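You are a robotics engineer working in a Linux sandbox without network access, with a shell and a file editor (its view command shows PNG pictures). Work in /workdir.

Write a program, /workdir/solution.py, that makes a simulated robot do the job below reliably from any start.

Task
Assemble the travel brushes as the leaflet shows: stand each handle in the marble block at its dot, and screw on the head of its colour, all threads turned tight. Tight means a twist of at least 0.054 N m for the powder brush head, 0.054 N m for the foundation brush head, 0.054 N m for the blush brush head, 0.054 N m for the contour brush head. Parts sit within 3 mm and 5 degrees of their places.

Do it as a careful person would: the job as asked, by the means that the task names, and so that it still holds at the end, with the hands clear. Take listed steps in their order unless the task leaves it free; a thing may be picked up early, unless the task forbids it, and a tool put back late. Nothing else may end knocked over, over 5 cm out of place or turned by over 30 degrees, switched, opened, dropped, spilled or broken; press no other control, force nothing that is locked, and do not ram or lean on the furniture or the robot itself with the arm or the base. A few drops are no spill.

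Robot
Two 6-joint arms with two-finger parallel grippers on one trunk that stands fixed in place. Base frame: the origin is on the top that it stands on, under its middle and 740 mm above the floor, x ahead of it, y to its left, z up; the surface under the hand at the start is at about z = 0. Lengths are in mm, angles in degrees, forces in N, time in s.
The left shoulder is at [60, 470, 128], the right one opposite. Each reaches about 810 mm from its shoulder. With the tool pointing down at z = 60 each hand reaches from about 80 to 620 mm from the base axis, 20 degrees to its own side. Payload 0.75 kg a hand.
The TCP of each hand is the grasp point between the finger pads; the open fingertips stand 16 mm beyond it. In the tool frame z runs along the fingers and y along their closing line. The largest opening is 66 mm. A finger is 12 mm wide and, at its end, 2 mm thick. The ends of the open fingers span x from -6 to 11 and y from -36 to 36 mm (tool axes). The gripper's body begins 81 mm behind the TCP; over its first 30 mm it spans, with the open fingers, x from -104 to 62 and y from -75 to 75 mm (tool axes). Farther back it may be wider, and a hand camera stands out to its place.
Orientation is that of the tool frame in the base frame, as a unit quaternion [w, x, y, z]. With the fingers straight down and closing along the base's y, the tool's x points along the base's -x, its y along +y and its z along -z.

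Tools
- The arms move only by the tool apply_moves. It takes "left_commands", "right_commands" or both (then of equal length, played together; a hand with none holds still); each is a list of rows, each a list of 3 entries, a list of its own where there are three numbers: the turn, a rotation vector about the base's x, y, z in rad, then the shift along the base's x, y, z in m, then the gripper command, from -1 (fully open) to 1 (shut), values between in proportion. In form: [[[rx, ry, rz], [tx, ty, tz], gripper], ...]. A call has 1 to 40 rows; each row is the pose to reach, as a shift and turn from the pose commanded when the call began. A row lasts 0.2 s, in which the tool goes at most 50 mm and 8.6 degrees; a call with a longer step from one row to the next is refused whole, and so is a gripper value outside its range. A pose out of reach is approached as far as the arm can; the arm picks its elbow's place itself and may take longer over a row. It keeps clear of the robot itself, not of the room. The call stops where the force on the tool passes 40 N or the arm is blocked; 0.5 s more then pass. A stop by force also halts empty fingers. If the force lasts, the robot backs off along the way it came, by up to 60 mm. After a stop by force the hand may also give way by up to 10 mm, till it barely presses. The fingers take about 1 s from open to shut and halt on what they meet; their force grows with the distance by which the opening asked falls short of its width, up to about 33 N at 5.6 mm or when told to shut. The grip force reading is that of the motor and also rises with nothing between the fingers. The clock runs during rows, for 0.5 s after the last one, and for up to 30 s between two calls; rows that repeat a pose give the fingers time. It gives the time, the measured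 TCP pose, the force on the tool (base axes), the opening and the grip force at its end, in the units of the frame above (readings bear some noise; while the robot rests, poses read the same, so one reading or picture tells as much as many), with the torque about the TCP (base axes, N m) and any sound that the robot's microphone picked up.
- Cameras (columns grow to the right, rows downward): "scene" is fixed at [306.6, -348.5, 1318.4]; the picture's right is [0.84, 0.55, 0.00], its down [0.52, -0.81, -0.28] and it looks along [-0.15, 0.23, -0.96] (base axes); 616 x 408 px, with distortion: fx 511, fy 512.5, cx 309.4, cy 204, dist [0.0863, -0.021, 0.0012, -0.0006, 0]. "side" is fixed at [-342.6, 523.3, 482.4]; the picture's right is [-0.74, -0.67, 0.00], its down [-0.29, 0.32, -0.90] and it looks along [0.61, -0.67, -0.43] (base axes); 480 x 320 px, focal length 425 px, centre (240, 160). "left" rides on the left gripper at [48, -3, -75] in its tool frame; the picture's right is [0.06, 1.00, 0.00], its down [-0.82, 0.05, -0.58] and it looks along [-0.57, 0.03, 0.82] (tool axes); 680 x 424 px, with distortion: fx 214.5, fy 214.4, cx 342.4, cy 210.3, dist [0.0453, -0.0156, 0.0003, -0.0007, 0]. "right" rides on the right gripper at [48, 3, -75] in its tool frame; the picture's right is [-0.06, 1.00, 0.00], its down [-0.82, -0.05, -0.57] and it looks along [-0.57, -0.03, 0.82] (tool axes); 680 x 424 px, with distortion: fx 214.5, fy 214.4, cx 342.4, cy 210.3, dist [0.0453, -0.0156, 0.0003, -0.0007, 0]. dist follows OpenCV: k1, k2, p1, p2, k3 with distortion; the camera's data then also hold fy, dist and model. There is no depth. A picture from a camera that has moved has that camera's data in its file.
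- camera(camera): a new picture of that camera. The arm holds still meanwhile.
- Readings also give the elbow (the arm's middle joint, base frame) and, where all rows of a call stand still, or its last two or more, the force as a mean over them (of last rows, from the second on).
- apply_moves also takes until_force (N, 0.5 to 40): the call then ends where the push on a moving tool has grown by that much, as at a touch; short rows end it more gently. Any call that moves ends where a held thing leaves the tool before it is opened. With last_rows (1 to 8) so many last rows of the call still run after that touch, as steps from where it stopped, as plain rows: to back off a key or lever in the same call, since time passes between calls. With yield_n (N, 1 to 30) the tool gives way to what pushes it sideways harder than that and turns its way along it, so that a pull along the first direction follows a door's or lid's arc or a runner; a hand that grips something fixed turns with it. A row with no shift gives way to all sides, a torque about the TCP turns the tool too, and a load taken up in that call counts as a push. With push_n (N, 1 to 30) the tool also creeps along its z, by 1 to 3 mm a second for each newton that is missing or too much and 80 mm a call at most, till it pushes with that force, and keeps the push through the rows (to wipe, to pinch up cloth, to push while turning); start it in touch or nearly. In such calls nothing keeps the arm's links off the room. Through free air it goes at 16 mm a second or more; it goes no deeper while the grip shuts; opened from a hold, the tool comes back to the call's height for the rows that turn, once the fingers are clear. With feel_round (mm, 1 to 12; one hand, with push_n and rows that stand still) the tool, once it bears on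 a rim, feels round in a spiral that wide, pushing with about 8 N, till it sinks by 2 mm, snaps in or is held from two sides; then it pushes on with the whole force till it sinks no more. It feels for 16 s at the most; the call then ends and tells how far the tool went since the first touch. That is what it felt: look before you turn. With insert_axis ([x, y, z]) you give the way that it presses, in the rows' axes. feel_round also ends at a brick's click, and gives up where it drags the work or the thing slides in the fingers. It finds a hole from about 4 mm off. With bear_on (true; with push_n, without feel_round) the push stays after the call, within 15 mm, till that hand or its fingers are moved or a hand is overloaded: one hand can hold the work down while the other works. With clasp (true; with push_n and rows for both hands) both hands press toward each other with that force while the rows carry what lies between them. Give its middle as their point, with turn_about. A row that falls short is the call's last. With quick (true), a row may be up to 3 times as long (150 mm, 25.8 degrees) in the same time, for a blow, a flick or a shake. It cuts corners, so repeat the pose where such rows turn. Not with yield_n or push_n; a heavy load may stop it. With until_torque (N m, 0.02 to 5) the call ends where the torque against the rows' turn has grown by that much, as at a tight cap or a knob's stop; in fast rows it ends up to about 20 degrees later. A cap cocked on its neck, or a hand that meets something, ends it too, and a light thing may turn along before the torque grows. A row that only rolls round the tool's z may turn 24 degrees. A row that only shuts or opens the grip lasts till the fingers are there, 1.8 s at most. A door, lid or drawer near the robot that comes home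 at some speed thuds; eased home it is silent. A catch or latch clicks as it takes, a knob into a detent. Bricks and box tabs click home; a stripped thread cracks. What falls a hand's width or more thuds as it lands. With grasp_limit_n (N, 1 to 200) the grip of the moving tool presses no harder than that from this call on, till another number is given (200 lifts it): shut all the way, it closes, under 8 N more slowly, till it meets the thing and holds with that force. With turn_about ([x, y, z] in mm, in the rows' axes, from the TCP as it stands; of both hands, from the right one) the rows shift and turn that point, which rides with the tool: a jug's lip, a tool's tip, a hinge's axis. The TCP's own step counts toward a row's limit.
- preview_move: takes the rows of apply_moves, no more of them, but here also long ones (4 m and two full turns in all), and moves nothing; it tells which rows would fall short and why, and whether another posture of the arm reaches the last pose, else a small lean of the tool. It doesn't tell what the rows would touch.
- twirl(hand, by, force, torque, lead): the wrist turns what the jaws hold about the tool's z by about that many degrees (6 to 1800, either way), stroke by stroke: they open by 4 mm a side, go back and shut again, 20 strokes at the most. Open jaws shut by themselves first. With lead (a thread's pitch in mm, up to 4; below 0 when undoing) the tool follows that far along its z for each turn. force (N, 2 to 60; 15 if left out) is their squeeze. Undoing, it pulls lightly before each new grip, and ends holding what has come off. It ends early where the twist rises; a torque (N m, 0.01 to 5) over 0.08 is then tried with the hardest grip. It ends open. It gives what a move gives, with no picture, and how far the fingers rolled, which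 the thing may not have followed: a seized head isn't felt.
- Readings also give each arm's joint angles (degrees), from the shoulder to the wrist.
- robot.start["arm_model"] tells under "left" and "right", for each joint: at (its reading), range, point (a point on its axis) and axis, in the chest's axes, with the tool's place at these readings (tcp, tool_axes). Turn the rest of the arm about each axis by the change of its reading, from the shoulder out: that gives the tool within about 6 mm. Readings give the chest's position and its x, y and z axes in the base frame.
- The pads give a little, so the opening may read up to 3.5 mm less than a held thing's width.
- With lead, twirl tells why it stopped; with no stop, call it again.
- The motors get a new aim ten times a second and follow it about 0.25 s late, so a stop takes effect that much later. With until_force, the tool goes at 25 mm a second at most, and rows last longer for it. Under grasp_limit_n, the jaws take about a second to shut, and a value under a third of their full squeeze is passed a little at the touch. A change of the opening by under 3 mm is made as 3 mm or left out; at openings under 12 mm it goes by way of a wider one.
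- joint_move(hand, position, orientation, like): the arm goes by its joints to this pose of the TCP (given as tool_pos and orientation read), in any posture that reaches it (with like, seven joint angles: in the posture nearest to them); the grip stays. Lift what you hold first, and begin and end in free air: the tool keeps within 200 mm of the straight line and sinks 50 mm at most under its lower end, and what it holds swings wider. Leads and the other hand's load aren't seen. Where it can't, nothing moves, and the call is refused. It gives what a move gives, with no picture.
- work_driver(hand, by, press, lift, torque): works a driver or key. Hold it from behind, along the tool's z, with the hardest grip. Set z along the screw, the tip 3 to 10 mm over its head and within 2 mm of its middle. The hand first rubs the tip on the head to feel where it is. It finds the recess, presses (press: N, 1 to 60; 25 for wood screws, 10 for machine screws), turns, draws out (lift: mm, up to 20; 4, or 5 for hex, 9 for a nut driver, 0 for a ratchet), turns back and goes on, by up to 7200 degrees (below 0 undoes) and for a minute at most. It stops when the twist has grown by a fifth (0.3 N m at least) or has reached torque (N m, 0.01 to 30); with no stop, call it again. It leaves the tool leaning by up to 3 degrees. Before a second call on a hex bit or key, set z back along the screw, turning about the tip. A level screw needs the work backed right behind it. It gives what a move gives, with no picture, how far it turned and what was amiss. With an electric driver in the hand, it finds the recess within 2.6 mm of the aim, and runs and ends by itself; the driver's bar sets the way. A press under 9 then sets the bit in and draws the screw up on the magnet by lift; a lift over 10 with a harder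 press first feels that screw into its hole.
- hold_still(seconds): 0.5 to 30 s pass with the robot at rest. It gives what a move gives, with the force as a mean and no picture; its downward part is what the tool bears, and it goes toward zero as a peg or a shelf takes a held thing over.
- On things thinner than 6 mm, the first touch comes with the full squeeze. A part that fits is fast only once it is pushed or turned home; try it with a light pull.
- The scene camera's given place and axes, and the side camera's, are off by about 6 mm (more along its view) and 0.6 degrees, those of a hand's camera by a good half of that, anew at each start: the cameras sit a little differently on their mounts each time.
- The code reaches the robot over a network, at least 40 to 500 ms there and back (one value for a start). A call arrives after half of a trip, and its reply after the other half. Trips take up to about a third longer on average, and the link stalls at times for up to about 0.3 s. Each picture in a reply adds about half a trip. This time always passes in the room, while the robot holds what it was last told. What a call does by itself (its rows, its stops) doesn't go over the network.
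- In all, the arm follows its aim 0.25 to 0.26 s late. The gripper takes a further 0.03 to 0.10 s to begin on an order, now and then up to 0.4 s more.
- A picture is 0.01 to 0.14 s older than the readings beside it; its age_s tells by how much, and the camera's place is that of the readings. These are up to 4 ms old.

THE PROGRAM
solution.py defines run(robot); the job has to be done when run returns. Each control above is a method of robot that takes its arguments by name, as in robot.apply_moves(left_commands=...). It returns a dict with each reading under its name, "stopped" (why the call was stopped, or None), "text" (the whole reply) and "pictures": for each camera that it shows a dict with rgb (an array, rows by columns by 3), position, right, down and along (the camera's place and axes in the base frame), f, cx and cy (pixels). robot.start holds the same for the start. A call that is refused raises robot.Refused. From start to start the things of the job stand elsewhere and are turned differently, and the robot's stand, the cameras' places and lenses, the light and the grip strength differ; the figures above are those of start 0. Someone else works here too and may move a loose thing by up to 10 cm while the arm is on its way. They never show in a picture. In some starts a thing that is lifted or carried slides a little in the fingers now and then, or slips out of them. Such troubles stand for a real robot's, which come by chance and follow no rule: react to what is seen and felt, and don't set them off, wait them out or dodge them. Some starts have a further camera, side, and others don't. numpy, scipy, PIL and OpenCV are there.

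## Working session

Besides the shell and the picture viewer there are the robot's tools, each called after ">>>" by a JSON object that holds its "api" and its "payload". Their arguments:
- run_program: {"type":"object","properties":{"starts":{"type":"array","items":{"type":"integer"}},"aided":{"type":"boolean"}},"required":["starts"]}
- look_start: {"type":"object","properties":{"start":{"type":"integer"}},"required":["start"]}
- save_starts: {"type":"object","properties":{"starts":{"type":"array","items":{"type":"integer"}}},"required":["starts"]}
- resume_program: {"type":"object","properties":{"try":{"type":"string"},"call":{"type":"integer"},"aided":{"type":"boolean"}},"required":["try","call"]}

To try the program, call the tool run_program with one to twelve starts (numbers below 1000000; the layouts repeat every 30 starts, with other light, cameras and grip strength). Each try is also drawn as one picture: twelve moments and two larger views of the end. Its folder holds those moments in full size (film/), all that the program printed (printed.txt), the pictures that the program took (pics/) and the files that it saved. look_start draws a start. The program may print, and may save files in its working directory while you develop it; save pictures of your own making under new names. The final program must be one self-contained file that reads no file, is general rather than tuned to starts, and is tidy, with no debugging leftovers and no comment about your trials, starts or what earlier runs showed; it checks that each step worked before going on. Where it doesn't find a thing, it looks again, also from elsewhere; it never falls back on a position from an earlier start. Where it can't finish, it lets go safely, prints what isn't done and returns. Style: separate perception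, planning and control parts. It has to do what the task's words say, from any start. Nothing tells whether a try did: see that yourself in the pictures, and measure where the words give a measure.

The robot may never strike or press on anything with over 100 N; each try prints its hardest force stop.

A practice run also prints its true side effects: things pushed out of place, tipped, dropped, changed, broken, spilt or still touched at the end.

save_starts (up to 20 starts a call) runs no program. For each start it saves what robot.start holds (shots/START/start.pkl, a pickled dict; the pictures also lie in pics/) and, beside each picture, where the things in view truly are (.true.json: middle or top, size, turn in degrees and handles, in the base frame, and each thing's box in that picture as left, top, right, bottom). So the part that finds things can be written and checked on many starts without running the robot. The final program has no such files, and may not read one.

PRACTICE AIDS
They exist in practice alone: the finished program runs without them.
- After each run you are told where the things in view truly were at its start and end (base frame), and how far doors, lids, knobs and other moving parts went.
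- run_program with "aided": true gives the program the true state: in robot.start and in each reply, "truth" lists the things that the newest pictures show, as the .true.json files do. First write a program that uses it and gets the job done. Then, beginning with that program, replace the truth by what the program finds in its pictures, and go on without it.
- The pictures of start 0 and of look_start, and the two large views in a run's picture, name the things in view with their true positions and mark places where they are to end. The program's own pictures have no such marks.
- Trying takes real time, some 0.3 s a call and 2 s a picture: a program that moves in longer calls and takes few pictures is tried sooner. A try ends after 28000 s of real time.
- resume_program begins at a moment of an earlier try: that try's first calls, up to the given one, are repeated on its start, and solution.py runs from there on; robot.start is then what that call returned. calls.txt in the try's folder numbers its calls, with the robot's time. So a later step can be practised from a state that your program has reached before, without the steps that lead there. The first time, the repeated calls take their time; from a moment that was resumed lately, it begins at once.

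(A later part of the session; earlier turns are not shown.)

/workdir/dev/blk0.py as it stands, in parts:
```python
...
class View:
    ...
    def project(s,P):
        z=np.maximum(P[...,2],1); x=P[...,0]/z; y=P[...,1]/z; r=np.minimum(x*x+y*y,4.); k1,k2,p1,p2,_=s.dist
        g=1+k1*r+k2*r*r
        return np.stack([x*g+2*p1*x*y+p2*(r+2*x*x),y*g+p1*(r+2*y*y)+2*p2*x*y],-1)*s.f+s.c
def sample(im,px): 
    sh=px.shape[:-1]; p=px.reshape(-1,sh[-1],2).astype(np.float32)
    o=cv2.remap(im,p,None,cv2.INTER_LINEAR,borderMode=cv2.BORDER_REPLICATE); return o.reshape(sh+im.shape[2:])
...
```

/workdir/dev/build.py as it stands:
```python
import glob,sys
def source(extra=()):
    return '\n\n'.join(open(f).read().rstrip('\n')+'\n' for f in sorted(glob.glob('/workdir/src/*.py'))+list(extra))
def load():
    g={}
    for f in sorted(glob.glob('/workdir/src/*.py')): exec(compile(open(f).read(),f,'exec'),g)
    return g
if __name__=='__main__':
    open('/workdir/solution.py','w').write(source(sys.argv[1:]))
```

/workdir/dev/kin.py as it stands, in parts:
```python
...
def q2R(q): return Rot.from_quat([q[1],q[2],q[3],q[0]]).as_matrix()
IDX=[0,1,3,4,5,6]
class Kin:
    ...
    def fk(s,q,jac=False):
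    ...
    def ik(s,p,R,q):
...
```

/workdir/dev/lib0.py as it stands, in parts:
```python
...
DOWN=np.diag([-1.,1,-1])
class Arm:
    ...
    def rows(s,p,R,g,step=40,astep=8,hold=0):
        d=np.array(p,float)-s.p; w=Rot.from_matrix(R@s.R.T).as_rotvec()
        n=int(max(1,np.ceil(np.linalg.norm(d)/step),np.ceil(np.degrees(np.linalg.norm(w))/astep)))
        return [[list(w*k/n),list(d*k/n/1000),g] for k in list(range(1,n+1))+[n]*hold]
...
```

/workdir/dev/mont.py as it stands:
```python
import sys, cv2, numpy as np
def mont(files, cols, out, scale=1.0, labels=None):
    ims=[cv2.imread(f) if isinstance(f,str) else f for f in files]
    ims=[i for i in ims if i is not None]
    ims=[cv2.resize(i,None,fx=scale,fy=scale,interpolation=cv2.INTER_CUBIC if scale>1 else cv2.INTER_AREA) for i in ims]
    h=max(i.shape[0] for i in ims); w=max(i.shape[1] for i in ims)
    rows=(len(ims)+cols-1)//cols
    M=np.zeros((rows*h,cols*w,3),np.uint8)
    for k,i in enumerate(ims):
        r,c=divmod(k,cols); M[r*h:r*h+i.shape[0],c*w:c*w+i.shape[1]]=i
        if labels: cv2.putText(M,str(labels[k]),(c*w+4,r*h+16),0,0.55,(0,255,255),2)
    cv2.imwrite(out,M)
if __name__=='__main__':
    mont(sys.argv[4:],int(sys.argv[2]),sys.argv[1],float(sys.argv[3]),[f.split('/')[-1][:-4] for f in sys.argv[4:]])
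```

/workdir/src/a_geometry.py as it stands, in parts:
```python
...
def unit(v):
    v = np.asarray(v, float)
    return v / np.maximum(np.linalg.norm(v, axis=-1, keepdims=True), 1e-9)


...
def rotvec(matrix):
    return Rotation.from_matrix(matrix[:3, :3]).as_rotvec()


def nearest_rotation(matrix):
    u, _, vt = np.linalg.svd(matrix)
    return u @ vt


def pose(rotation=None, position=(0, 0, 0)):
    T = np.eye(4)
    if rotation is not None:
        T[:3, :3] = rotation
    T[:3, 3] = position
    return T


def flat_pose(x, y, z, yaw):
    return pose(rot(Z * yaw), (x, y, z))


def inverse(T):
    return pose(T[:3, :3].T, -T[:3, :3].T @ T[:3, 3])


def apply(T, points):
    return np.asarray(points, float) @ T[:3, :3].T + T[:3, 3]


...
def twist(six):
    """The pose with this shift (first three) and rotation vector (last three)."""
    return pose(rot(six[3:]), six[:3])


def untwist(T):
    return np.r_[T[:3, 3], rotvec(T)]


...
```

```bash
cd /workdir/dev; cat > arm1.py <<'E'
from blk0 import *
from kin import *
np.set_printoptions(precision=2,suppress=True,linewidth=200)
def grav(k,q):
    p,R,J,P=k.fk(q,True); A=J[3:].T
    coms=[(1,(P[1]+P[2])/2,.8),(2,(P[2]+P[3])/2,.5),(3,(P[3]+P[4])/2,.4),(4,(P[4]+P[5])/2,.15),(5,p-R[:,2]*100-R[:,0]*10,.7)]
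    return np.array([sum(np.cross(c-P[j],[0,0,-9.81*m])@A[j] for l,c,m in coms if l>=j) for j in range(6)])/1000
for st in (0,8,21):
    m,TT,log=pickle.load(open(f'calb{st}_2.2.pkl','rb'))
    b=TT['marble block']; B=flat_pose(*b['centre'][:2],36,rad(b['yaw']))
    if st==21: B[:2,3]=[283,-65]; log=log[7:]
    for hand in ('left','right'):
        k=Kin(m[hand]); E=[e for e in log if e['hand']==hand and e['n']>85 and e['md']<.3]
        for e in E:
            e['q']=np.radians(np.array(e['o'][hand+'_joint angles'])[IDX])
        M=[inverse(pose(q2R(e['o'][hand+'_orientation']),e['o'][hand+'_tool_pos']))@e['Tread'] for e in E]
        M0=M[0]@twist(np.mean([untwist(inverse(M[0])@x) for x in M],0))
        for e in E:
            Tt=e['Tread']@inverse(M0); e['q']=k.ik(Tt[:3,3],Tt[:3,:3],e['q']); e['g']=grav(k,e['q'])
            e['qc']=k.ik(e['p'],e['R'],e['q'])
        E=[e for e in E if np.linalg.norm(untwist(B@inverse(e['Tcb'])@inverse(e['Tread']))[3:])<.3]
        def f(x,useg):
            o=[]
            for e in E:
                p,R=k.fk(e['q']+rad(x[:6])+useg*rad(x[12:18])*e['g']); T=pose(R,p)@M0@twist(np.r_[x[6:9],rad(x[9:12])])
                d=untwist(inverse(e['Tcb'])@inverse(T)@B@twist(np.r_[x[18:20],0,0,0,rad(x[20])]))
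                o.append(np.r_[d[:3],np.degrees(d[3:])*3])
            return np.array(o)
        for useg in (0,1):
            sg=np.r_[[3]*6,[3]*3,[.4]*3,[.5,.5,.5,1,1,1],.3,.3,.3]
            r=least_squares(lambda x:np.r_[f(x,useg).ravel()/.7,x/sg],np.zeros(21),loss='soft_l1'); o=f(r.x,useg)
            print(st,hand,len(E),'off',r.x[:6],'mount',r.x[6:12],'c',r.x[12:18],'rms',np.sqrt((o**2).mean(0))/[1,1,1,3,3,3])
        if st==8 and hand=='left':
            for e,d in zip(E,o): print(e['tag'],d/[1,1,1,3,3,3],np.degrees(e['qc']-e['q']),e['g'])
        if st==0: print(M0.round(4).tolist())
E
time python3 arm1.py
```

```text
0 left 25 off [ 1.71 -0.14 -0.01 -4.47 -0.55  0.16] mount [ 0.63  2.49  0.18  0.24 -0.05 -0.05] c [-0.  0. -0.  0. -0. -0.] rms [0.19 0.52 0.33 1.03 0.18 0.1 ]
0 left 25 off [ 1.76 -0.06 -0.76 -4.5  -0.2   0.2 ] mount [ 0.76  1.62  1.18  0.11 -0.09 -0.08] c [-0.   -0.    0.11  1.02  0.83 -0.01] rms [0.19 0.3  0.33 1.01 0.2  0.1 ]
[[0.0598, -0.8168, -0.5738, 47.5811], [0.9982, 0.0487, 0.0348, -3.2418], [-0.0005, -0.5749, 0.8182, -74.7209], [0.0, 0.0, 0.0, 1.0]]
0 right 26 off [ 1.   -1.74  1.93 -0.43 -3.9  -7.97] mount [ 0.45 -2.46  6.35 -0.69  0.02 -0.05] c [-0.  0. -0. -0.  0. -0.] rms [0.13 0.35 0.51 0.26 0.14 0.24]
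0 right 26 off [ 0.99 -2.61  2.51 -0.47 -4.   -7.93] mount [ 0.4  -2.89  7.71 -0.59  0.05 -0.03] c [ 0.    0.05 -0.04  0.3   0.    0.  ] rms [0.15 0.29 0.37 0.28 0.11 0.24]
[[-0.06, -0.8165, -0.5743, 47.5256], [0.9982, -0.0492, -0.0343, 2.7268], [-0.0003, -0.5753, 0.8179, -74.0791], [0.0, 0.0, 0.0, 1.0]]
8 left 27 off [-0.54 -0.4   0.72  0.1  -0.32  0.81] mount [ 0.7  -0.35  7.86  0.05 -0.23 -0.18] c [0. 0. 0. 0. 0. 0.] rms [0.3  0.74 0.58 0.38 0.15 0.05]
8 left 27 off [-0.61  0.05 -1.19  0.21 -0.26  0.72] mount [ 0.37  0.16  6.53 -0.18 -0.17 -0.14] c [-0.   -0.03  0.47  1.99 -0.44 -0.  ] rms [0.25 0.6  0.6  0.37 0.09 0.05]
yaw [-0.23  0.27  0.38  0.6   0.16 -0.02] [ 0.02 -0.55 -0.53  0.23  0.06 -0.38] [ 0.    7.58  3.94 -0.06  0.01  0.  ]
yaw [-0.34 -0.1   0.3   0.28  0.11 -0.  ] [ 0.04 -1.38  0.52  0.12 -0.38 -0.01] [ 0.    7.6   3.97 -0.03  0.04  0.  ]
yaw [ 0.03 -0.63  0.29  0.4   0.01  0.05] [ 0.21 -1.47 -0.17 -0.12  0.09  0.47] [ 0.    7.59  3.96  0.02  0.04 -0.  ]
yaw [-0.14 -0.7   0.7   1.47 -0.07  0.04] [ 0.06 -0.47 -0.9  -0.09  0.17  0.42] [ 0.    7.56  3.94  0.06  0.01 -0.  ]
yaw [-0.05 -0.18  0.2  -0.86 -0.24 -0.03] [-0.04 -0.23 -0.86 -0.08  0.28  0.14] [ 0.    7.63  3.9   0.06 -0.03 -0.  ]
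yaw [ 0.26  0.03 -0.01  0.18 -0.17 -0.02] [ 0.12 -0.29 -0.21 -0.12 -0.06 -0.3 ] [ 0.    7.78  3.91  0.02  0.06 -0.  ]
yaw [-0.04  0.03 -0.07  0.12  0.11 -0.02] [-0.   -0.44 -0.05  0.1  -0.1  -0.73] [ 0.    7.79  3.91 -0.03  0.05  0.  ]
pitch [-0.18  0.2   0.31  0.09  0.06 -0.01] [ 0.23 -2.46  0.29 -0.3  -0.37  0.55] [ 0.    6.71  4.04  0.02  0.23 -0.  ]
pitch [-0.34  0.85  0.26  0.03 -0.02 -0.01] [-0.01 -2.04 -0.01  0.24 -0.13 -0.27] [ 0.    5.41  3.96  0.04  0.41 -0.  ]
off [ 0.89 -1.5   0.65 -0.01 -0.19 -0.02] [-0.24 -1.37 -1.07  0.08  0.44 -0.43] [ 0.    4.35  4.08 -0.06  0.16  0.  ]
off [ 0.43 -0.45 -1.15  0.22 -0.05  0.07] [-0.35 -1.35  0.22  0.41  0.07 -0.58] [ 0.    3.13  4.1  -0.09  0.16  0.  ]
off [ 0.13 -1.99  2.41 -0.04 -0.08 -0.01] [-0.09  0.05 -0.7   0.14 -0.39 -0.26] [ 0.    3.91  4.12 -0.02  0.18  0.  ]
off [ 0.36 -0.89 -0.57  0.11  0.05  0.19] [-0.25  0.01 -0.88  0.35  0.17 -0.44] [ 0.    5.22  4.12 -0.07  0.17  0.  ]
base [ 0.04 -0.1  -0.27  0.14  0.03 -0.01] [ 0.17 -0.24 -0.82 -0.18  0.28  0.12] [0.   7.7  3.92 0.   0.06 0.  ]
step [-0.05 -0.01 -0.15  0.07  0.02 -0.  ] [-0.18 -0.24 -0.86 -0.19  0.33 -0.29] [0.   7.74 3.93 0.   0.06 0.  ]
step [-0.17  0.04 -0.25  0.07  0.03 -0.  ] [-0.19 -0.1  -1.11 -0.18  0.41 -0.35] [ 0.    7.76  3.93 -0.    0.06  0.  ]
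step [-0.13 -0.05 -0.05  0.07  0.02  0.02] [-0.17 -0.14 -0.9  -0.17  0.31 -0.34] [ 0.    7.81  3.93 -0.    0.06  0.  ]
step [-0.05  0.08 -0.18  0.06  0.04  0.01] [ 0.16 -0.74  0.06 -0.17 -0.06  0.09] [ 0.    7.81  3.93 -0.    0.06  0.  ]
step [-0.01  0.21 -0.19  0.07 -0.02 -0.02] [ 0.15 -1.31  0.03 -0.15 -0.06  0.08] [0.   7.79 3.91 0.   0.05 0.  ]
step [ 0.06  0.22 -0.12 -0.12 -0.   -0.04] [ 0.23 -1.87  0.1  -0.15 -0.11  0.16] [0.   7.77 3.89 0.   0.04 0.  ]
step [-0.05  0.2  -0.13 -0.06 -0.01 -0.02] [-0.26 -2.52  0.01 -0.15  0.03 -0.4 ] [0.   7.65 3.85 0.   0.03 0.  ]
step [-0.08 -0.04  0.12  0.1   0.01  0.  ] [ 0.11 -0.16 -1.06 -0.15  0.42  0.02] [0.   7.9  3.94 0.   0.06 0.  ]
step [-0.04  0.11  0.04 -0.09 -0.01 -0.02] [-0.14 -2.52  0.   -0.14  0.3  -0.27] [0.   7.85 3.92 0.   0.04 0.  ]
step [ 0.18  0.48 -0.3  -0.08 -0.06 -0.07] [-0.13 -1.46 -0.13 -0.14 -0.05 -0.28] [0.   7.8  3.87 0.   0.05 0.  ]
grip [ 0.21  0.45 -0.26 -0.08 -0.03 -0.06] [-0.05 -1.45 -0.17 -0.14 -0.04 -0.21] [0.   7.8  3.87 0.   0.05 0.  ]
grip [ 0.02  0.38 -0.39 -0.1  -0.02 -0.05] [-0.04 -1.41 -0.21 -0.16 -0.08 -0.2 ] [0.   7.8  3.87 0.   0.05 0.  ]
grip [-0.01  0.36 -0.35 -0.04 -0.06 -0.07] [-0.04 -1.39 -0.23 -0.17 -0.08 -0.2 ] [0.   7.79 3.87 0.   0.04 0.  ]
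8 right 18 off [ 1.28  0.73 -0.49 -3.5  -0.4   0.61] mount [ 4.3  -1.21  1.93  0.31  0.01 -0.03] c [ 0. -0. -0.  0.  0.  0.] rms [0.43 0.23 0.44 0.39 0.15 0.13]
8 right 18 off [ 1.28  0.91 -0.29 -3.49 -0.3   0.63] mount [ 4.26 -1.56  2.09  0.27  0.   -0.03] c [-0.   -0.01 -0.09 -0.39  0.3   0.01] rms [0.39 0.21 0.33 0.39 0.17 0.13]
21 left 21 off [ 0.41 -0.26  0.69 -0.38 -1.24 -5.67] mount [ 0.51 -2.61  2.86 -0.31  1.    0.49] c [-0.  0. -0.  0. -0. -0.] rms [0.53 0.28 0.43 0.27 0.11 0.13]
21 left 21 off [ 0.37 -0.79  2.21 -0.33 -1.53 -5.78] mount [ 0.18 -2.27  3.89 -0.11  1.09  0.53] c [ 0.    0.02 -0.26  0.4  -0.29 -0.01] rms [0.51 0.29 0.45 0.21 0.09 0.14]
21 right 26 off [-1.82 -0.12 -0.13  1.18  3.58 -3.21] mount [-0.56  3.5  -7.81 -0.37 -0.31 -0.25] c [ 0.  0.  0. -0.  0. -0.] rms [0.45 0.37 1.06 0.35 0.1  0.09]
21 right 26 off [-1.69 -0.67  0.63  1.04  3.86 -2.94] mount [-1.06  2.38 -5.72 -0.32 -0.21 -0.17] c [-0.    0.06 -0.26 -0.61  1.37 -0.  ] rms [0.43 0.41 0.98 0.31 0.09 0.09]
real	0m21.186s
user	0m20.858s
sys	0m0.085s
```

```bash
cd /workdir/dev
python3 - <<'E'
from blk0 import *
from mont import mont
m,TT,log=pickle.load(open('calb21_2.2.pkl','rb'))
ims=[]
for k in (24,25,26,27):
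    e=log[k]; print(e['o']['left_opening'])
    im=(255*(e['pic']['rgb'][120:,140:540,::-1]/255.)**.55).astype(np.uint8); im=cv2.resize(im,None,fx=2.3,fy=2.3,interpolation=cv2.INTER_CUBIC); ims.append(im)
mont(ims,2,'../view/a.png')
E
```

```text
65.9
50.0
33.0
16.0
```

View /workdir/view/a.png

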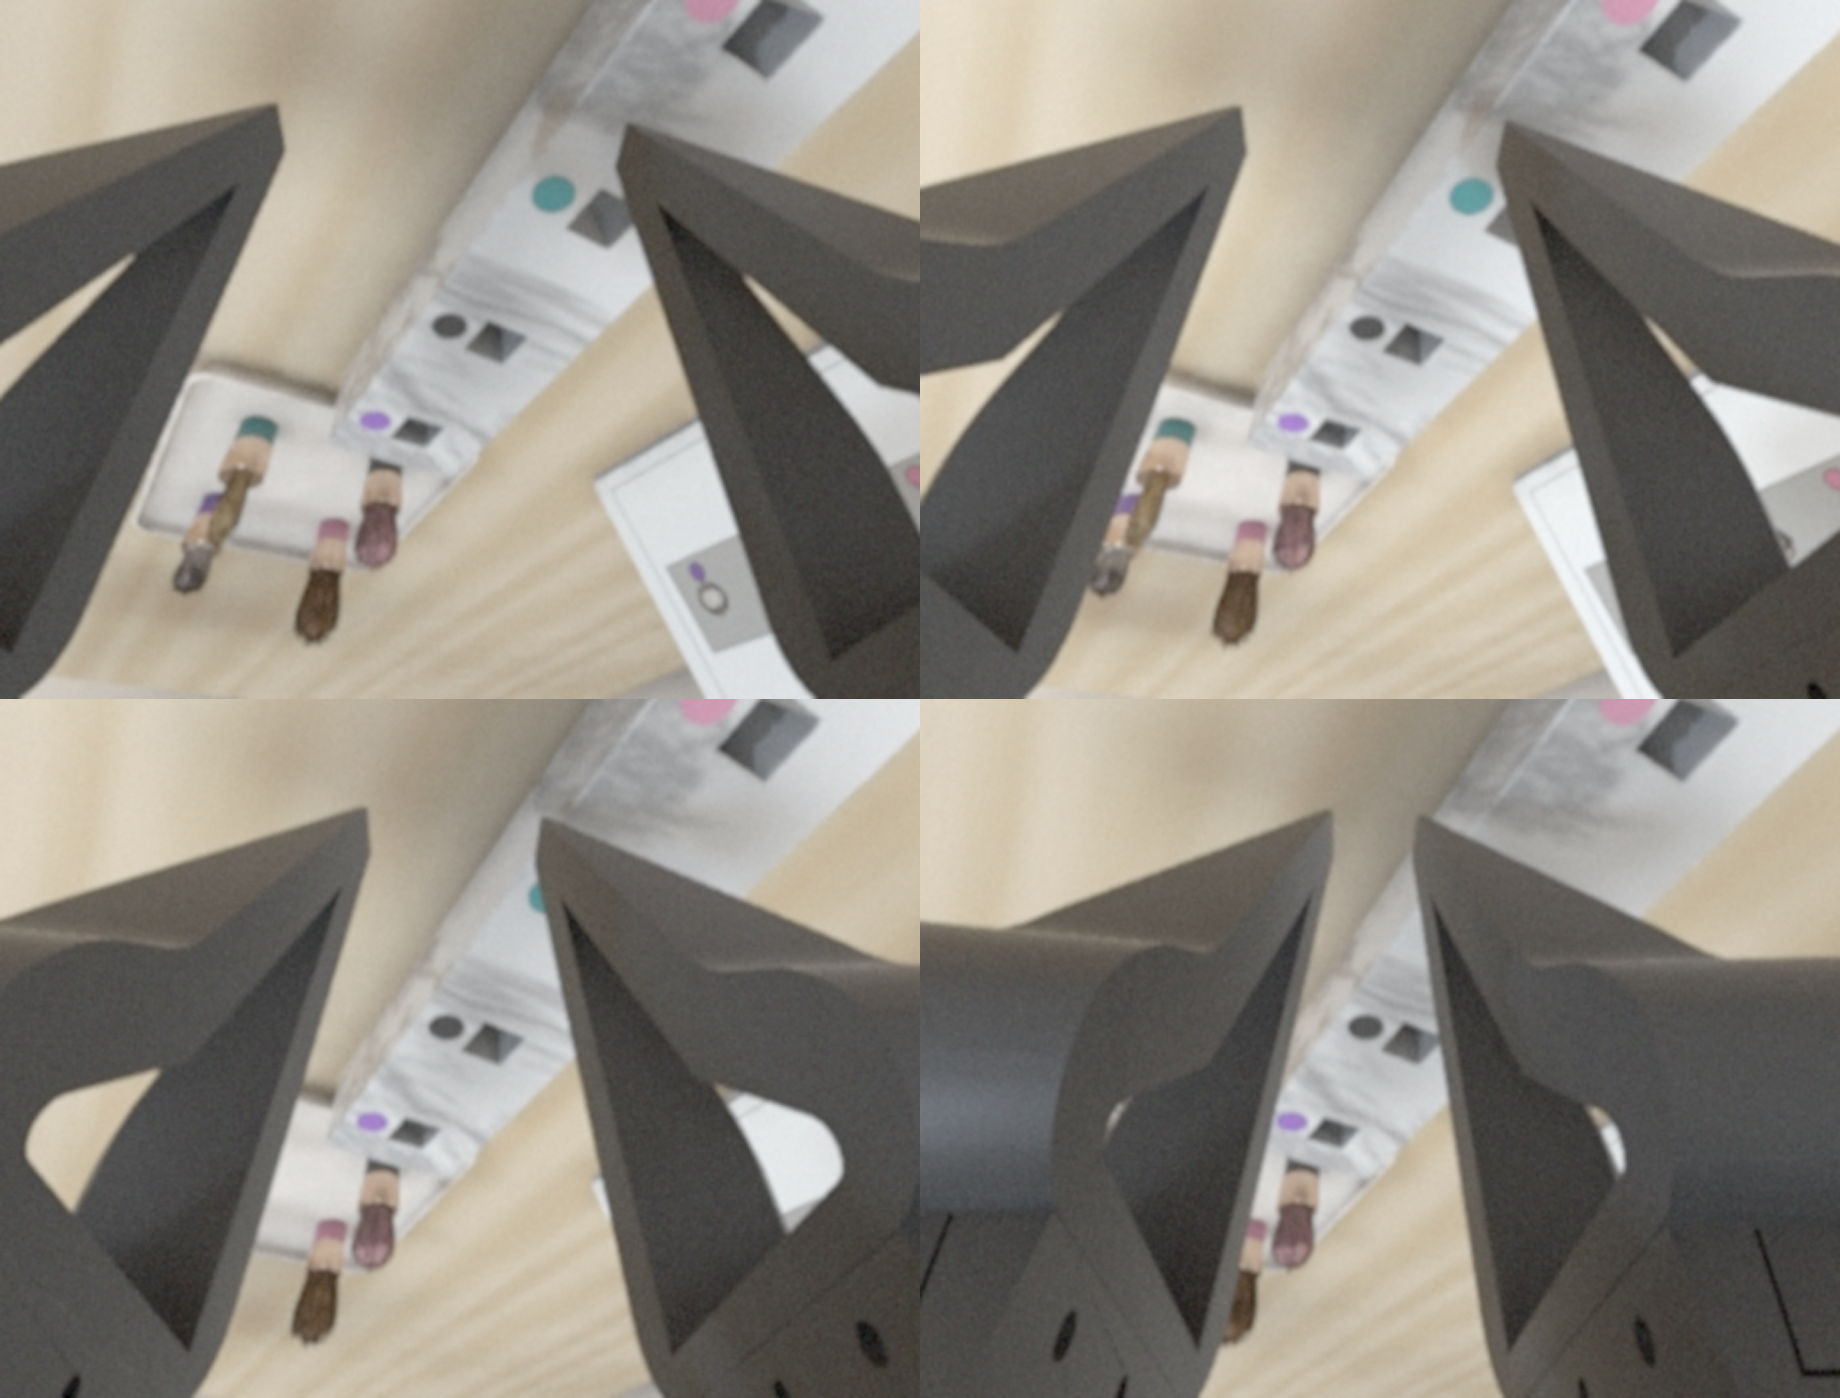

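```bash
cd /workdir/dev; cat > fing.py <<'E'
from blk0 import *
np.set_printoptions(precision=2,suppress=True,linewidth=200)
def mount(hand):
    s=1 if hand=='left' else -1
    return pose(nearest_rotation(np.array([[.0599*s,-.8167,-.574],[.9982,.049*s,.0345*s],[-.0004*s,-.575,.818]])),[47.55,-3.*s,-74.5])
m,TT,log=pickle.load(open('calb21_2.2.pkl','rb'))
for hand in ('left','right'):
    Ms=[]
    for st in range(30):
        s=pickle.load(open(f'../shots/{st}/start.pkl','rb')); from kin import q2R
        Ms.append(untwist(inverse(mount(hand))@inverse(pose(q2R(s[hand+'_orientation']),s[hand+'_tool_pos']))@View(s['pictures'][hand]).T))
    print((mount(hand)@twist(np.mean(Ms,0))).round(4).tolist(),np.std(Ms,0)*[1,1,1,57,57,57])
v=View(log[24]['pic'])
obs={'t1':[(66,-1,275,104),(66,1,628,124),(50,-1,319,106),(50,1,586,122),(33,-1,364,108),(33,1,541,119),(16,-1,410,111),(16,1,498,116)],
't2':[(66,-1,284,149),(66,1,616,166),(50,-1,325,151),(50,1,578,164),(33,-1,370,154),(33,1,536,161),(16,-1,413,155),(16,1,494,158)],
'cr':[(50,-1,82,245),(50,1,800,276),(33,-1,190,247),(33,1,704,269),(16,-1,295,252),(16,1,612,266)],
'bi':[(66,1,830,660),(50,-1,98,652),(50,1,752,657),(33,-1,189,650),(33,1,672,655),(16,-1,279,648),(16,1,590,652)]}
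def f(x):
    T=inverse(mount('left')@twist(np.r_[x[:3],0,0,0])); o=[]
    for i,(k,ob) in enumerate(obs.items()):
        p=x[3+3*i:6+3*i]
        for op,sg,u,w in ob: o+=list(v.project(apply(T,[p[0],sg*(op/2+p[1]),p[2]]))-((np.array([u,w])+.5)/2.3-.5+[140,120]))
    return np.r_[o,x[:3]*.1]
r=least_squares(f,np.r_[0,0,0,6,0,16,-6,0,16,20,5,-30,-10,2,-50.]); print(r.x[:3],r.x[3:].reshape(-1,3),np.abs(r.fun).mean())
E
python3 fing.py
```

```text
[[0.0598, -0.817, -0.5735, 47.9761], [0.9982, 0.0487, 0.0348, -3.0054], [-0.0005, -0.5746, 0.8184, -74.7425], [0.0, 0.0, 0.0, 1.0]] [0.47 0.41 0.25 0.07 0.06 0.06]
[[-0.0601, -0.8169, -0.5737, 47.8296], [0.9982, -0.0491, -0.0347, 2.9566], [0.0002, -0.5748, 0.8183, -74.02], [0.0, 0.0, 0.0, 1.0]] [0.44 0.36 0.39 0.07 0.08 0.07]
[2.44 0.12 0.08] [[  8.08   0.4   12.8 ]
 [ -0.97   0.14  12.17]
 [ 19.13   5.76 -41.76]
 [-17.51   7.39 -58.59]] 0.5976781102806334
```

```bash
cd /workdir/dev; cat > fing2.py <<'E'
from blk0 import *
from scipy.sparse import lil_matrix
np.set_printoptions(precision=2,suppress=True,linewidth=200)
def mount(hand):
    s=1 if hand=='left' else -1
    return pose(nearest_rotation(np.array([[.06*s,-.817,-.5736],[.9982,.049*s,.0347*s],[-.0004*s,-.5747,.8184]])),[47.9,-3.*s,-74.5])
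def model(g,op):
    t1,t2,a,c=g.reshape(4,3); P=[];D=[]
    for sg in(1,-1):
        f=lambda p:np.array([p[0],sg*(op/2+p[1]),p[2]])
        for p,q,n,lo,hi in ((a,t1,14,0,.93),(t1,t2,5,.25,.75),(t2,c,14,.07,1)):
            for t in np.linspace(lo,hi,n): P.append(f(p)*(1-t)+f(q)*t); D.append(unit(f(q)-f(p))*sg)
    return np.array(P),np.array(D)
def meas(v,T,P,D,reach):
    px=v.project(apply(T,P)); t=unit(v.project(apply(T,P+D*.2))-px); n=np.c_[-t[:,1],t[:,0]]
    s=np.arange(-reach-2,reach+2.01,.5)
    prof=sum(sample(v.white,px[:,None]+n[:,None]*s[None,:,None]+t[:,None]*o) for o in (-1,0,1))/3
    prof=cv2.GaussianBlur(prof,(0,1),1.2,sigmaY=1e-3); g=np.gradient(prof,axis=1)*2
    w=g/(prof+15); w[:,:4]=-1e9; w[:,-4:]=-1e9
    i=w.argmax(1); r=np.arange(len(i))
    for _ in range(3): i=np.clip(i+np.where(g[r,i+1]>g[r,i],1,np.where(g[r,i-1]>g[r,i],-1,0)),2,len(s)-3)
    a,b,c=g[r,i-1],g[r,i],g[r,i+1]
    off=s[i]+.5*np.clip(.5*(a-c)/np.minimum(a-2*b+c,-1e-6),-1,1)
    return px+n*off[:,None],n,b>2
items=[];ids={}
for st in range(30):
    s=pickle.load(open(f'../shots/{st}/start.pkl','rb'))
    for h in('left','right'): ids[st,h]=len(ids); items.append([ids[st,h],h,View(s['pictures'][h]),s[h+'_opening']])
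for st in(0,8,21):
    for e in pickle.load(open(f'calb{st}_2.2.pkl','rb'))[2]:
        op=e['o'][e['hand']+'_opening']
        if e['tag']=='grip' and op>10: items.append([ids[st,e['hand']],e['hand'],View(e['pic']),op])
for it in items: it[2].white=255*((it[2].rgb/255)**2.2).mean(2)
g=np.array([8,.3,14,-1,.2,13.5, 14,17,-18, -12,4.5,-32.]); mt=np.zeros((60,6)); sc=np.array([1,1,1,.01745,.01745,.01745])
def Tm(it,mt): M=mount(it[1]); return inverse(pose(rot(mt[it[0],3:]*sc[3:])@M[:3,:3],M[:3,3]+mt[it[0],:3]))
for rnd,reach in enumerate((20,10,5,3,2)):
    ms=[meas(it[2],Tm(it,mt),*model(g,it[3]),reach) for it in items]
    g0=g.copy()
    def f(x):
        gg=x[:12]; m=x[12:].reshape(60,6); o=[]
        for it,(q,n,ok) in zip(items,ms): o.append(((it[2].project(apply(Tm(it,m),model(gg,it[3])[0]))-q)*n).sum(1)*ok)
        return np.r_[np.concatenate(o),(m/[10,10,10,1.5,1.5,1.5]).ravel(),(gg[[8,11]]-[-18,-32])]
    S=lil_matrix((len(items)*66+362,372),dtype=int); S[:len(items)*66,:12]=1; S[-2:,:12]=1
    for k,it in enumerate(items): S[k*66:k*66+66,12+6*it[0]:18+6*it[0]]=1
    for k in range(360): S[len(items)*66+k,12+k]=1
    r=least_squares(f,np.r_[g,mt.ravel()],jac_sparsity=S,loss='soft_l1',f_scale=reach/6,max_nfev=25,x_scale='jac'); g=r.x[:12]; mt=r.x[12:].reshape(60,6)
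    print(g,np.median(np.abs(r.fun[:len(items)*66])),mt.mean(0),mt.std(0))
for st in(0,8,21): print(st,mt[ids[st,'left']],mt[ids[st,'right']])
print(mt[::2].mean(0),mt[1::2].mean(0)); print(np.median(r.fun[:len(items)*66].reshape(-1,66),0))
pickle.dump(mt,open('mt.pkl','wb'))
E
time python3 fing2.py
```

```text
[  8.48   0.22  21.51  -1.37  -0.51  18.55  15.57  20.63 -18.86 -20.12   5.48 -33.76] 0.21711602862894908 [ 0.09  0.46  3.94 -0.02  0.09  0.07] [2.38 2.29 3.32 0.56 0.57 0.65]
[  8.58   0.18  17.77  -1.44  -0.31  16.42  15.26  17.37 -18.23 -19.91   4.94 -32.17] 0.10663454371174177 [ 0.16  0.5   0.73 -0.02  0.01  0.09] [2.79 2.38 3.18 0.4  0.3  0.6 ]
[  8.62   0.11  16.69  -1.49  -0.26  15.72  14.95  17.07 -17.96 -19.37   4.84 -32.  ] 0.0807769405912257 [ 0.16  0.41 -0.09 -0.05  0.    0.05] [2.75 2.23 3.12 0.36 0.27 0.52]
[  8.6    0.11  16.67  -1.5   -0.24  15.77  14.92  17.12 -18.   -19.33   4.82 -32.  ] 0.06929908549586059 [ 0.14  0.4  -0.08 -0.05  0.    0.05] [2.78 2.21 3.08 0.35 0.24 0.51]
[  8.58   0.12  16.66  -1.51  -0.24  15.77  14.91  17.08 -18.01 -19.33   4.81 -32.  ] 0.06593934256104886 [ 0.13  0.4  -0.09 -0.05  0.    0.05] [2.79 2.2  3.06 0.34 0.24 0.5 ]
0 [-2.12 -0.16 -3.61 -0.31  0.22 -0.23] [-1.9   0.46  1.33  0.15 -0.66  0.05]
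8 [-3.79 -0.15  5.68 -0.25 -0.16 -0.2 ] [-0.23  3.32  3.31 -0.29  0.17  0.12]
21 [-0.65  1.64  3.14 -0.66  0.14 -0.2 ] [ 1.65 -0.97 -7.86  0.24 -0.37  0.26]
[-0.17 -0.04  0.39 -0.28  0.02 -0.16] [ 0.43  0.84 -0.58  0.18 -0.01  0.25]
[-0.01 -0.02  0.01  0.02 -0.02 -0.01  0.    0.02  0.01  0.01  0.    0.02 -0.    0.08  0.01  0.01 -0.    0.   -0.01  0.01 -0.   -0.   -0.    0.    0.    0.01  0.02  0.01  0.02  0.   -0.01  0.    0.02
  0.03  0.02 -0.    0.01  0.02 -0.01 -0.   -0.01  0.    0.   -0.   -0.01 -0.01  0.02 -0.   -0.    0.    0.01 -0.   -0.    0.04  0.02  0.   -0.01 -0.    0.03  0.01 -0.   -0.   -0.02  0.01 -0.01  0.02]
real	2m31.555s
user	2m29.017s
sys	0m0.310s
```

```bash
cd /workdir
cat > src/b_kinematics.py <<'E'
# ======================================================================================
# Planning: the arm's kinematics
# ======================================================================================

MOVING_JOINTS = [0, 1, 3, 4, 5, 6]
TURN_WEIGHT = np.array([1, 1, 1, 200, 200, 200.0])


class Kinematics:
    """One arm as its motors read it."""

    def __init__(self, model, chest):
        self.home = rad(np.array(model["at"])[MOVING_JOINTS])
        self.limits = rad(np.array(model["range"])[MOVING_JOINTS])
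        self.points = np.array(model["point"])[MOVING_JOINTS] + chest
        self.axes = unit(np.array(model["axis"])[MOVING_JOINTS])
        self.tool = pose(nearest_rotation(np.array(model["tool_axes"]).T), np.array(model["tcp"]) + chest)
        self.shoulder = self.points[1]

    def chain(self, q):
        """The tool's pose, and each joint's axis and a point on it."""
        R, t = np.eye(3), np.zeros(3)
        axes, points = np.empty((6, 3)), np.empty((6, 3))
        for j in range(6):
            axes[j], points[j] = R @ self.axes[j], R @ self.points[j] + t
            R = R @ rot(self.axes[j] * (q[j] - self.home[j]))
            t = points[j] - R @ self.points[j]
        return pose(R, t) @ self.tool, axes, points

    def forward(self, q):
        return self.chain(q)[0]

    def jacobian(self, q, point=(0, 0, 0)):
        """The tool's pose, and how a point of the tool shifts and turns with each joint."""
        T, axes, points = self.chain(q)
        return T, np.vstack([np.cross(axes, apply(T, point) - points).T, axes.T])

    def solve(self, goal, seed):
        """The joints nearest to the seed that put the tool at the goal, or None."""
        q = np.array(seed, float)
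        for _ in range(60):
            T, J = self.jacobian(q)
            error = pose_error(goal, T) * TURN_WEIGHT
            if np.abs(error).max() < 0.005:
                return q
            J = J * TURN_WEIGHT[:, None]
            step = np.linalg.solve(J.T @ J + 4 * np.eye(6), J.T @ error)
            q += step * min(1.0, 0.3 / np.abs(step).max())
        return None

    def leverage(self, q):
        """Rough gravity load on each joint, in N m."""
        T, axes, points = self.chain(q)
        centres = np.vstack([(points[1:5] + points[2:6]) / 2, apply(T, [-10, 0, -100])])
        weights = np.array([7.8, 4.9, 3.9, 1.5, 6.9])
        load = np.zeros(6)
        for j in range(1, 6):
            moment = weights[j - 1:] @ (centres[j - 1:] - points[j])
            load[j] = (moment[0] * axes[j, 1] - moment[1] * axes[j, 0]) / 1000
        return load


def pose_error(goal, T):
    """Shift and turn, in base axes, that take pose T to the goal."""
    return np.r_[goal[:3, 3] - T[:3, 3], rotvec(goal[:3, :3] @ T[:3, :3].T)]
E
cat > dev/exp1.py <<'E'
import pickle
def run(robot):
    st=robot.start; log=[]; rng=np.random.default_rng(0)
    def q2R(q): return Rotation.from_quat([q[1],q[2],q[3],q[0]]).as_matrix()
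    for hand,sg in (('right',-1),('left',1)):
        robot.joint_move(hand=hand,position=[230,330*sg,230],orientation=[0,0,1,0])
    for hand,sg in (('right',-1),('left',1)):
        k=Kinematics(st['arm_model'][hand],np.array([0,0,128.])); S={}
        S['u']=k.solve(pose(DOWN,[230,330*sg,230]),k.home); S['q']=S['u']
        def play(us,tag):
            T0=k.forward(S['u']); rows=[]
            for u in us:
                e=pose_error(k.forward(u),T0); rows.append([list(e[3:]),list(e[:3]/1000),-1])
            o=robot.apply_moves(**{hand+'_commands':rows}); S['u']=us[-1]
            qj=rad(np.array(o[hand+'_joint angles'])[MOVING_JOINTS]); T=pose(q2R(o[hand+'_orientation']),o[hand+'_tool_pos'])
            log.append(dict(hand=hand,tag=tag,u=S['u'],qj=qj,T=T,F=o[hand+'_contact_force'],M=o[hand+'_torque'],t=o['time'],stop=o['stopped'])); S['q']=qj
        def go(u,tag,hold=2):
            n=int(np.abs(u-S['u']).max()/rad(3))+1
            play([S['u']+(u-S['u'])*min(1,i/n) for i in range(1,n+1+hold)],tag)
        band=rad([.2,1.2,.6,.3,.4,.3])
        for P in ([260,280,90],[260,100,110],[260,0,110],[250,-50,110]):
            u0=k.solve(pose(rot(Z*rad(-60*sg))@DOWN,[P[0],P[1]*sg,P[2]]),S['u']); go(u0,'arrive')
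            for s in (1,-1):
                for a in (1.6,1.8,2.0,2.1,2.6): go(u0+s*a*band,'up' if s>0 else 'down')
            for rep in range(3):
                go(u0+rng.choice([-3,3],6)*band,'away')
                n=36; play([u0+band*(1.9-1.2*i/n)*(1 if (i//2)%2 else -1) for i in range(n)]+[u0],'dither')
        go(k.solve(pose(DOWN,[230,330*sg,230]),S['u']),'park')
    pickle.dump((st['arm_model'],log),open('log.pkl','wb'))
E
python3 dev/build.py dev/exp1.py
```

```text
(no output)
```

>>> {"api": "run_program", "payload": {"starts": [7], "aided": true}}

```text
start 7: the program crashed; ended at 42 s after 19 calls; force stops 0; side effects: none; picture: runs/006_start7/film.png
truly, at the start (base frame, mm): marble block middle [227.0, -28.0, 18.0], turned -174.0 degrees; pink brush handle middle [209.0, 185.0, 19.0], turned -86.0 degrees; teal brush handle middle [203.0, 275.0, 19.0], turned -86.0 degrees; black brush handle middle [212.0, 140.0, 19.0], turned -86.0 degrees; purple brush handle middle [206.0, 230.0, 19.0], turned -86.0 degrees; powder brush head middle [296.0, -328.0, 33.0], turned -94.0 degrees; foundation brush head middle [232.0, -244.0, 30.0], turned -94.0 degrees; blush brush head middle [301.0, -248.0, 29.0], turned -94.0 degrees; contour brush head middle [226.0, -324.0, 26.0], turned -94.0 degrees; leaflet middle [504.0, -28.0, 133.0], turned -101.0 degrees; brush head tray middle [264.0, -286.0, 6.0], turned -94.0 degrees; handle tray middle [209.0, 207.0, 6.0], turned -86.0 degrees; lilac pyjama shorts middle [289.0, 474.0, 34.0], its own corners (two of the hem, then the upper outer ends) [[279.0, 428.0, 1.0], [408.0, 437.0, 1.0], [407.0, 541.0, 5.0], [259.0, 567.0, 2.0]], the middle of its top edge [365.0, 494.0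, 1.0], 18% lying open
truly, at the end (base frame, mm): marble block middle [227.0, -28.0, 18.0], turned -174.0 degrees; pink brush handle middle [209.0, 185.0, 19.0], turned -86.0 degrees; teal brush handle middle [203.0, 275.0, 19.0], turned -86.0 degrees; black brush handle middle [212.0, 140.0, 19.0], turned -86.0 degrees; purple brush handle middle [206.0, 230.0, 19.0], turned -86.0 degrees; powder brush head middle [296.0, -328.0, 33.0], turned -94.0 degrees; foundation brush head middle [232.0, -244.0, 30.0], turned -94.0 degrees; blush brush head middle [301.0, -248.0, 29.0], turned -94.0 degrees; contour brush head middle [226.0, -324.0, 26.0], turned -94.0 degrees; brush head tray middle [264.0, -286.0, 6.0], turned -94.0 degrees; lilac pyjama shorts middle [289.0, 474.0, 34.0], its own corners (two of the hem, then the upper outer ends) [[279.0, 428.0, 1.0], [408.0, 437.0, 1.0], [407.0, 541.0, 5.0], [259.0, 567.0, 2.0]], the middle of its top edge [365.0, 494.0, 1.0], 18% lying open; handle tray middle [209.0, 207.0, 6.0], turned -86.0 degrees; leaflet middle [504.0, -28.0, 133.0], turned -101.0 degrees
Traceback (most recent call last):
  File "solution.py", line 182, in run
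    n=36; play([u0+band*(1.9-1.2*i/n)*(1 if (i//2)%2 else -1) for i in range(n)]+[u0],'dither')
          ~~~~^^^^^^^^^^^^^^^^^^^^^^^^^^^^^^^^^^^^^^^^^^^^^^^^^^^^^^^^^^^^^^^^^^^^^^^^^^^^^^^^^
  File "solution.py", line 169, in play
    o=robot.apply_moves(**{hand+'_commands':rows}); S['u']=us[-1]
Refused: row 1 steps farther than a row can; nothing moved
```

```bash
cd /workdir/dev; cat > an1.py <<'E'
import sys,pickle,glob; import build; globals().update(build.load())
np.set_printoptions(precision=2,suppress=True,linewidth=200)
m,log=pickle.load(open(sorted(glob.glob('../runs/*/log.pkl'))[-1],'rb'))
D=[]
for hand in('right','left'):
    k=Kinematics(m[hand],np.array([0,0,128.])); L=[e for e in log if e['hand']==hand]
    for e in L:
        T,J=k.jacobian(e['qj']); d=pose_error(e['T'],T); D.append(d*[1,1,1,57.3,57.3,57.3])
        W=np.array([10,10,10,1/rad(.05),1/rad(.05),1/rad(.05)]); A=np.vstack([J*W[:,None],np.eye(6)/rad(.04)])
        e['q']=e['qj']+np.linalg.lstsq(A,np.r_[d*W,np.zeros(6)],rcond=None)[0]; e['e']=np.degrees(e['u']-e['q'])
    for i in range(4):
        B=L[17*i:17*i+17]; E=np.array([e['e'] for e in B])
        print(hand,'load',k.leverage(B[0]['q'])[1:5]); 
        if hand=='right' and i==2: print(np.c_[E,np.degrees([e['q']-B[0]['u'] for e in B])])
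        print('  hi',E[3:6].mean(0),'lo',E[8:11].mean(0),'dith',E[12::2].mean(0),E[12::2].std(0))
print(np.mean(D,0),np.std(D,0))
E
python3 an1.py
```

```text
Traceback (most recent call last):
  File "/workdir/dev/an1.py", line 3, in <module>
    m,log=pickle.load(open(sorted(glob.glob('../runs/*/log.pkl'))[-1],'rb'))
    ^^^^^
ValueError: too many values to unpack (expected 2)
```

```bash
cd /workdir; sed -i "s/go(u0+rng.choice(\[-3,3\],6)\*band,'away')/go(u0+rng.choice([-3,3],6)*band,'away'); go(u0,'back')/; s/(1.9-1.2\*i\/n)/(1.7-1.0*i\/n)/; s/band=rad(\[.2,1.2,.6,.3,.4,.3\])/band=rad([.2,1.2,.6,.3,.4,.3])*.85/" dev/exp1.py; sed -i 's/17\*i:17\*i+17/20*i:20*i+20/; s/12::2/13::3/g' dev/an1.py; python3 dev/build.py dev/exp1.py
```

```text
(no output)
```

>>> {"api": "run_program", "payload": {"starts": [7], "aided": true}}

```text
start 7: the program ran to its end; ended at 406 s after 164 calls; force stops 0; side effects: none; picture: runs/007_start7/film.png
truly, at the start (base frame, mm): marble block middle [227.0, -28.0, 18.0], turned -174.0 degrees; pink brush handle middle [209.0, 185.0, 19.0], turned -86.0 degrees; teal brush handle middle [203.0, 275.0, 19.0], turned -86.0 degrees; black brush handle middle [212.0, 140.0, 19.0], turned -86.0 degrees; purple brush handle middle [206.0, 230.0, 19.0], turned -86.0 degrees; powder brush head middle [296.0, -328.0, 33.0], turned -94.0 degrees; foundation brush head middle [232.0, -244.0, 30.0], turned -94.0 degrees; blush brush head middle [301.0, -248.0, 29.0], turned -94.0 degrees; contour brush head middle [226.0, -324.0, 26.0], turned -94.0 degrees; leaflet middle [504.0, -28.0, 133.0], turned -101.0 degrees; brush head tray middle [264.0, -286.0, 6.0], turned -94.0 degrees; handle tray middle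 [209.0, 207.0, 6.0], turned -86.0 degrees; lilac pyjama shorts middle [289.0, 474.0, 34.0], its own corners (two of the hem, then the upper outer ends) [[279.0, 428.0, 1.0], [408.0, 437.0, 1.0], [407.0, 541.0, 5.0], [259.0, 567.0, 2.0]], the middle of its top edge [365.0, 494.0, 1.0], 18% lying open
truly, at the end (base frame, mm): marble block middle [227.0, -28.0, 18.0], turned -174.0 degrees; pink brush handle middle [209.0, 185.0, 19.0], turned -86.0 degrees; teal brush handle middle [203.0, 275.0, 19.0], turned -86.0 degrees; black brush handle middle [212.0, 140.0, 19.0], turned -86.0 degrees; purple brush handle middle [206.0, 230.0, 19.0], turned -86.0 degrees; powder brush head middle [296.0, -328.0, 33.0], turned -94.0 degrees; foundation brush head middle [232.0, -244.0, 30.0], turned -94.0 degrees; blush brush head middle [301.0, -248.0, 29.0], turned -94.0 degrees; contour brush head middle [226.0, -324.0, 26.0], turned -94.0 degrees; brush head tray middle [264.0, -286.0, 6.0], turned -94.0 degrees; lilac pyjama shorts middle [289.0, 474.0, 34.0], its own corners (two of the hem, then the upper outer ends) [[279.0, 428.0, 1.0], [408.0, 437.0, 1.0], [407.0, 541.0, 5.0], [259.0, 567.0, 2.0]], the middle of its top edge [365.0, 494.0, 1.0], 18% lying open; handle tray middle [209.0, 207.0, 6.0], turned -86.0 degrees; leaflet middle [504.0, -28.0, 133.0], turned -101.0 degrees
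```

```bash
cd /workdir/dev; python3 an1.py
```

```text
right load [ 3.81  3.56 -0.02  0.06]
  hi [ 0.11  0.12 -0.08  0.02  0.32  0.22] lo [-0.34 -1.41 -0.52  0.11 -0.16 -0.56] dith [-0.02 -0.73 -0.45 -0.06 -0.14  0.  ] [0.04 0.04 0.09 0.12 0.07 0.09]
right load [6.7  3.83 0.   0.06]
  hi [ 0.06 -0.22 -0.12  0.05  0.12  0.08] lo [-0.21 -2.19 -0.64  0.05 -0.1  -0.3 ] dith [-0.02 -1.16 -0.48 -0.05 -0.16 -0.06] [0.03 0.05 0.03 0.14 0.08 0.03]
right load [8.52 4.   0.01 0.05]
[[ 0.22 -0.32 -0.72 -0.19  0.05  0.22 -0.22  0.32  0.72  0.19 -0.05 -0.22]
 [ 0.3  -0.43 -0.04 -0.22  0.09  0.52 -0.03  2.06  0.85  0.62  0.45 -0.11]
 [ 0.21 -0.25 -0.21 -0.11  0.17  0.45  0.1   2.09  1.13  0.57  0.44  0.  ]
 [ 0.22 -0.27 -0.34 -0.04  0.29  0.11  0.12  2.31  1.36  0.55  0.39  0.4 ]
 [ 0.17 -0.38 -0.29 -0.07  0.03  0.06  0.18  2.52  1.36  0.6   0.68  0.48]
 [ 0.16 -0.19 -0.42  0.05  0.33  0.17  0.28  2.84  1.75  0.61  0.56  0.49]
 [-0.26 -2.42 -0.91  0.1   0.02 -0.31 -0.01  0.79  0.09 -0.51 -0.56 -0.1 ]
 [-0.21 -2.56 -0.69  0.05 -0.08 -0.35 -0.09  0.72 -0.22 -0.51 -0.53 -0.11]
 [-0.16 -2.74 -0.4   0.03 -0.4  -0.3  -0.18  0.7  -0.62 -0.54 -0.28 -0.21]
 [-0.18 -2.79 -0.34  0.02 -0.39 -0.33 -0.18  0.65 -0.73 -0.55 -0.33 -0.2 ]
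 [-0.23 -2.59 -0.6   0.15 -0.16 -0.46 -0.21 -0.06 -0.73 -0.82 -0.73 -0.2 ]
 [-0.29 -2.76 -0.5   0.16 -0.32 -0.54 -0.22 -0.3  -1.03 -0.92 -0.7  -0.23]
 [ 0.05 -0.09 -0.5   0.04  0.33  0.18 -0.05  0.09  0.5  -0.04 -0.33 -0.18]
 [-0.08 -1.44 -0.44  0.08 -0.15 -0.2   0.08  1.44  0.44 -0.08  0.15  0.2 ]
 [-0.27 -2.72 -0.41  0.07 -0.17  0.16 -0.24 -0.34 -1.12  0.7   1.19  0.61]
 [ 0.16 -0.22 -0.18 -0.18 -0.08  0.01 -0.16  0.22  0.18  0.18  0.08 -0.01]
 [-0.05 -1.54 -0.48 -0.08  0.03 -0.01  0.05  1.54  0.48  0.08 -0.03  0.01]
 [-0.28 -0.12 -0.34  0.04  0.13  0.19 -0.23  3.18  1.87 -0.81 -1.15  0.57]
 [ 0.15 -2.44 -1.14 -0.02  0.45 -0.42 -0.15  2.44  1.14  0.02 -0.45  0.42]
 [ 0.01 -1.39 -0.44  0.   -0.18  0.06 -0.01  1.39  0.44 -0.    0.18 -0.06]]
  hi [ 0.18 -0.28 -0.35 -0.02  0.22  0.11] lo [-0.19 -2.71 -0.45  0.07 -0.31 -0.36] dith [-0.04 -1.46 -0.45 -0.   -0.1  -0.05] [0.04 0.06 0.02 0.06 0.09 0.11]
right load [9.39 4.04 0.01 0.06]
  hi [ 0.16 -0.2  -0.7   0.03  0.21  0.21] lo [-0.17 -2.94 -0.2   0.07 -0.38 -0.25] dith [-0.05 -1.5  -0.74 -0.07  0.04 -0.05] [0.   0.11 0.14 0.07 0.12 0.13]
left load [ 3.83  3.56 -0.02  0.06]
  hi [-0.1   0.02 -0.12  0.24  0.15  0.02] lo [ 0.11 -1.44 -0.58 -0.08 -0.11  0.11] dith [-0.   -0.74 -0.38  0.03 -0.07  0.02] [0.05 0.01 0.03 0.11 0.03 0.09]
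left load [6.71 3.82 0.   0.06]
  hi [ 0.   -0.22 -0.13  0.26  0.09  0.02] lo [-0.13 -2.22 -0.58  0.02 -0.26 -0.3 ] dith [-0.04 -1.19 -0.45 -0.03 -0.1   0.01] [0.04 0.1  0.14 0.09 0.12 0.06]
left load [8.53 4.   0.01 0.06]
  hi [ 0.03 -0.27 -0.28  0.18  0.16  0.07] lo [-0.2  -2.58 -0.63 -0.04 -0.11 -0.31] dith [-0.02 -1.44 -0.53 -0.01  0.07 -0.04] [0.03 0.03 0.08 0.06 0.04 0.14]
left load [9.42 4.04 0.01 0.05]
  hi [ 0.11 -0.3  -0.81  0.07  0.37 -0.02] lo [-0.13 -2.87 -0.14 -0.03 -0.36 -0.06] dith [ 0.02 -1.44 -0.7   0.03  0.01  0.17] [0.02 0.03 0.21 0.03 0.06 0.09]
[-0.02 -0.02 -0.02 -0.    0.   -0.  ] [0.27 0.23 0.3  0.07 0.05 0.06]
```

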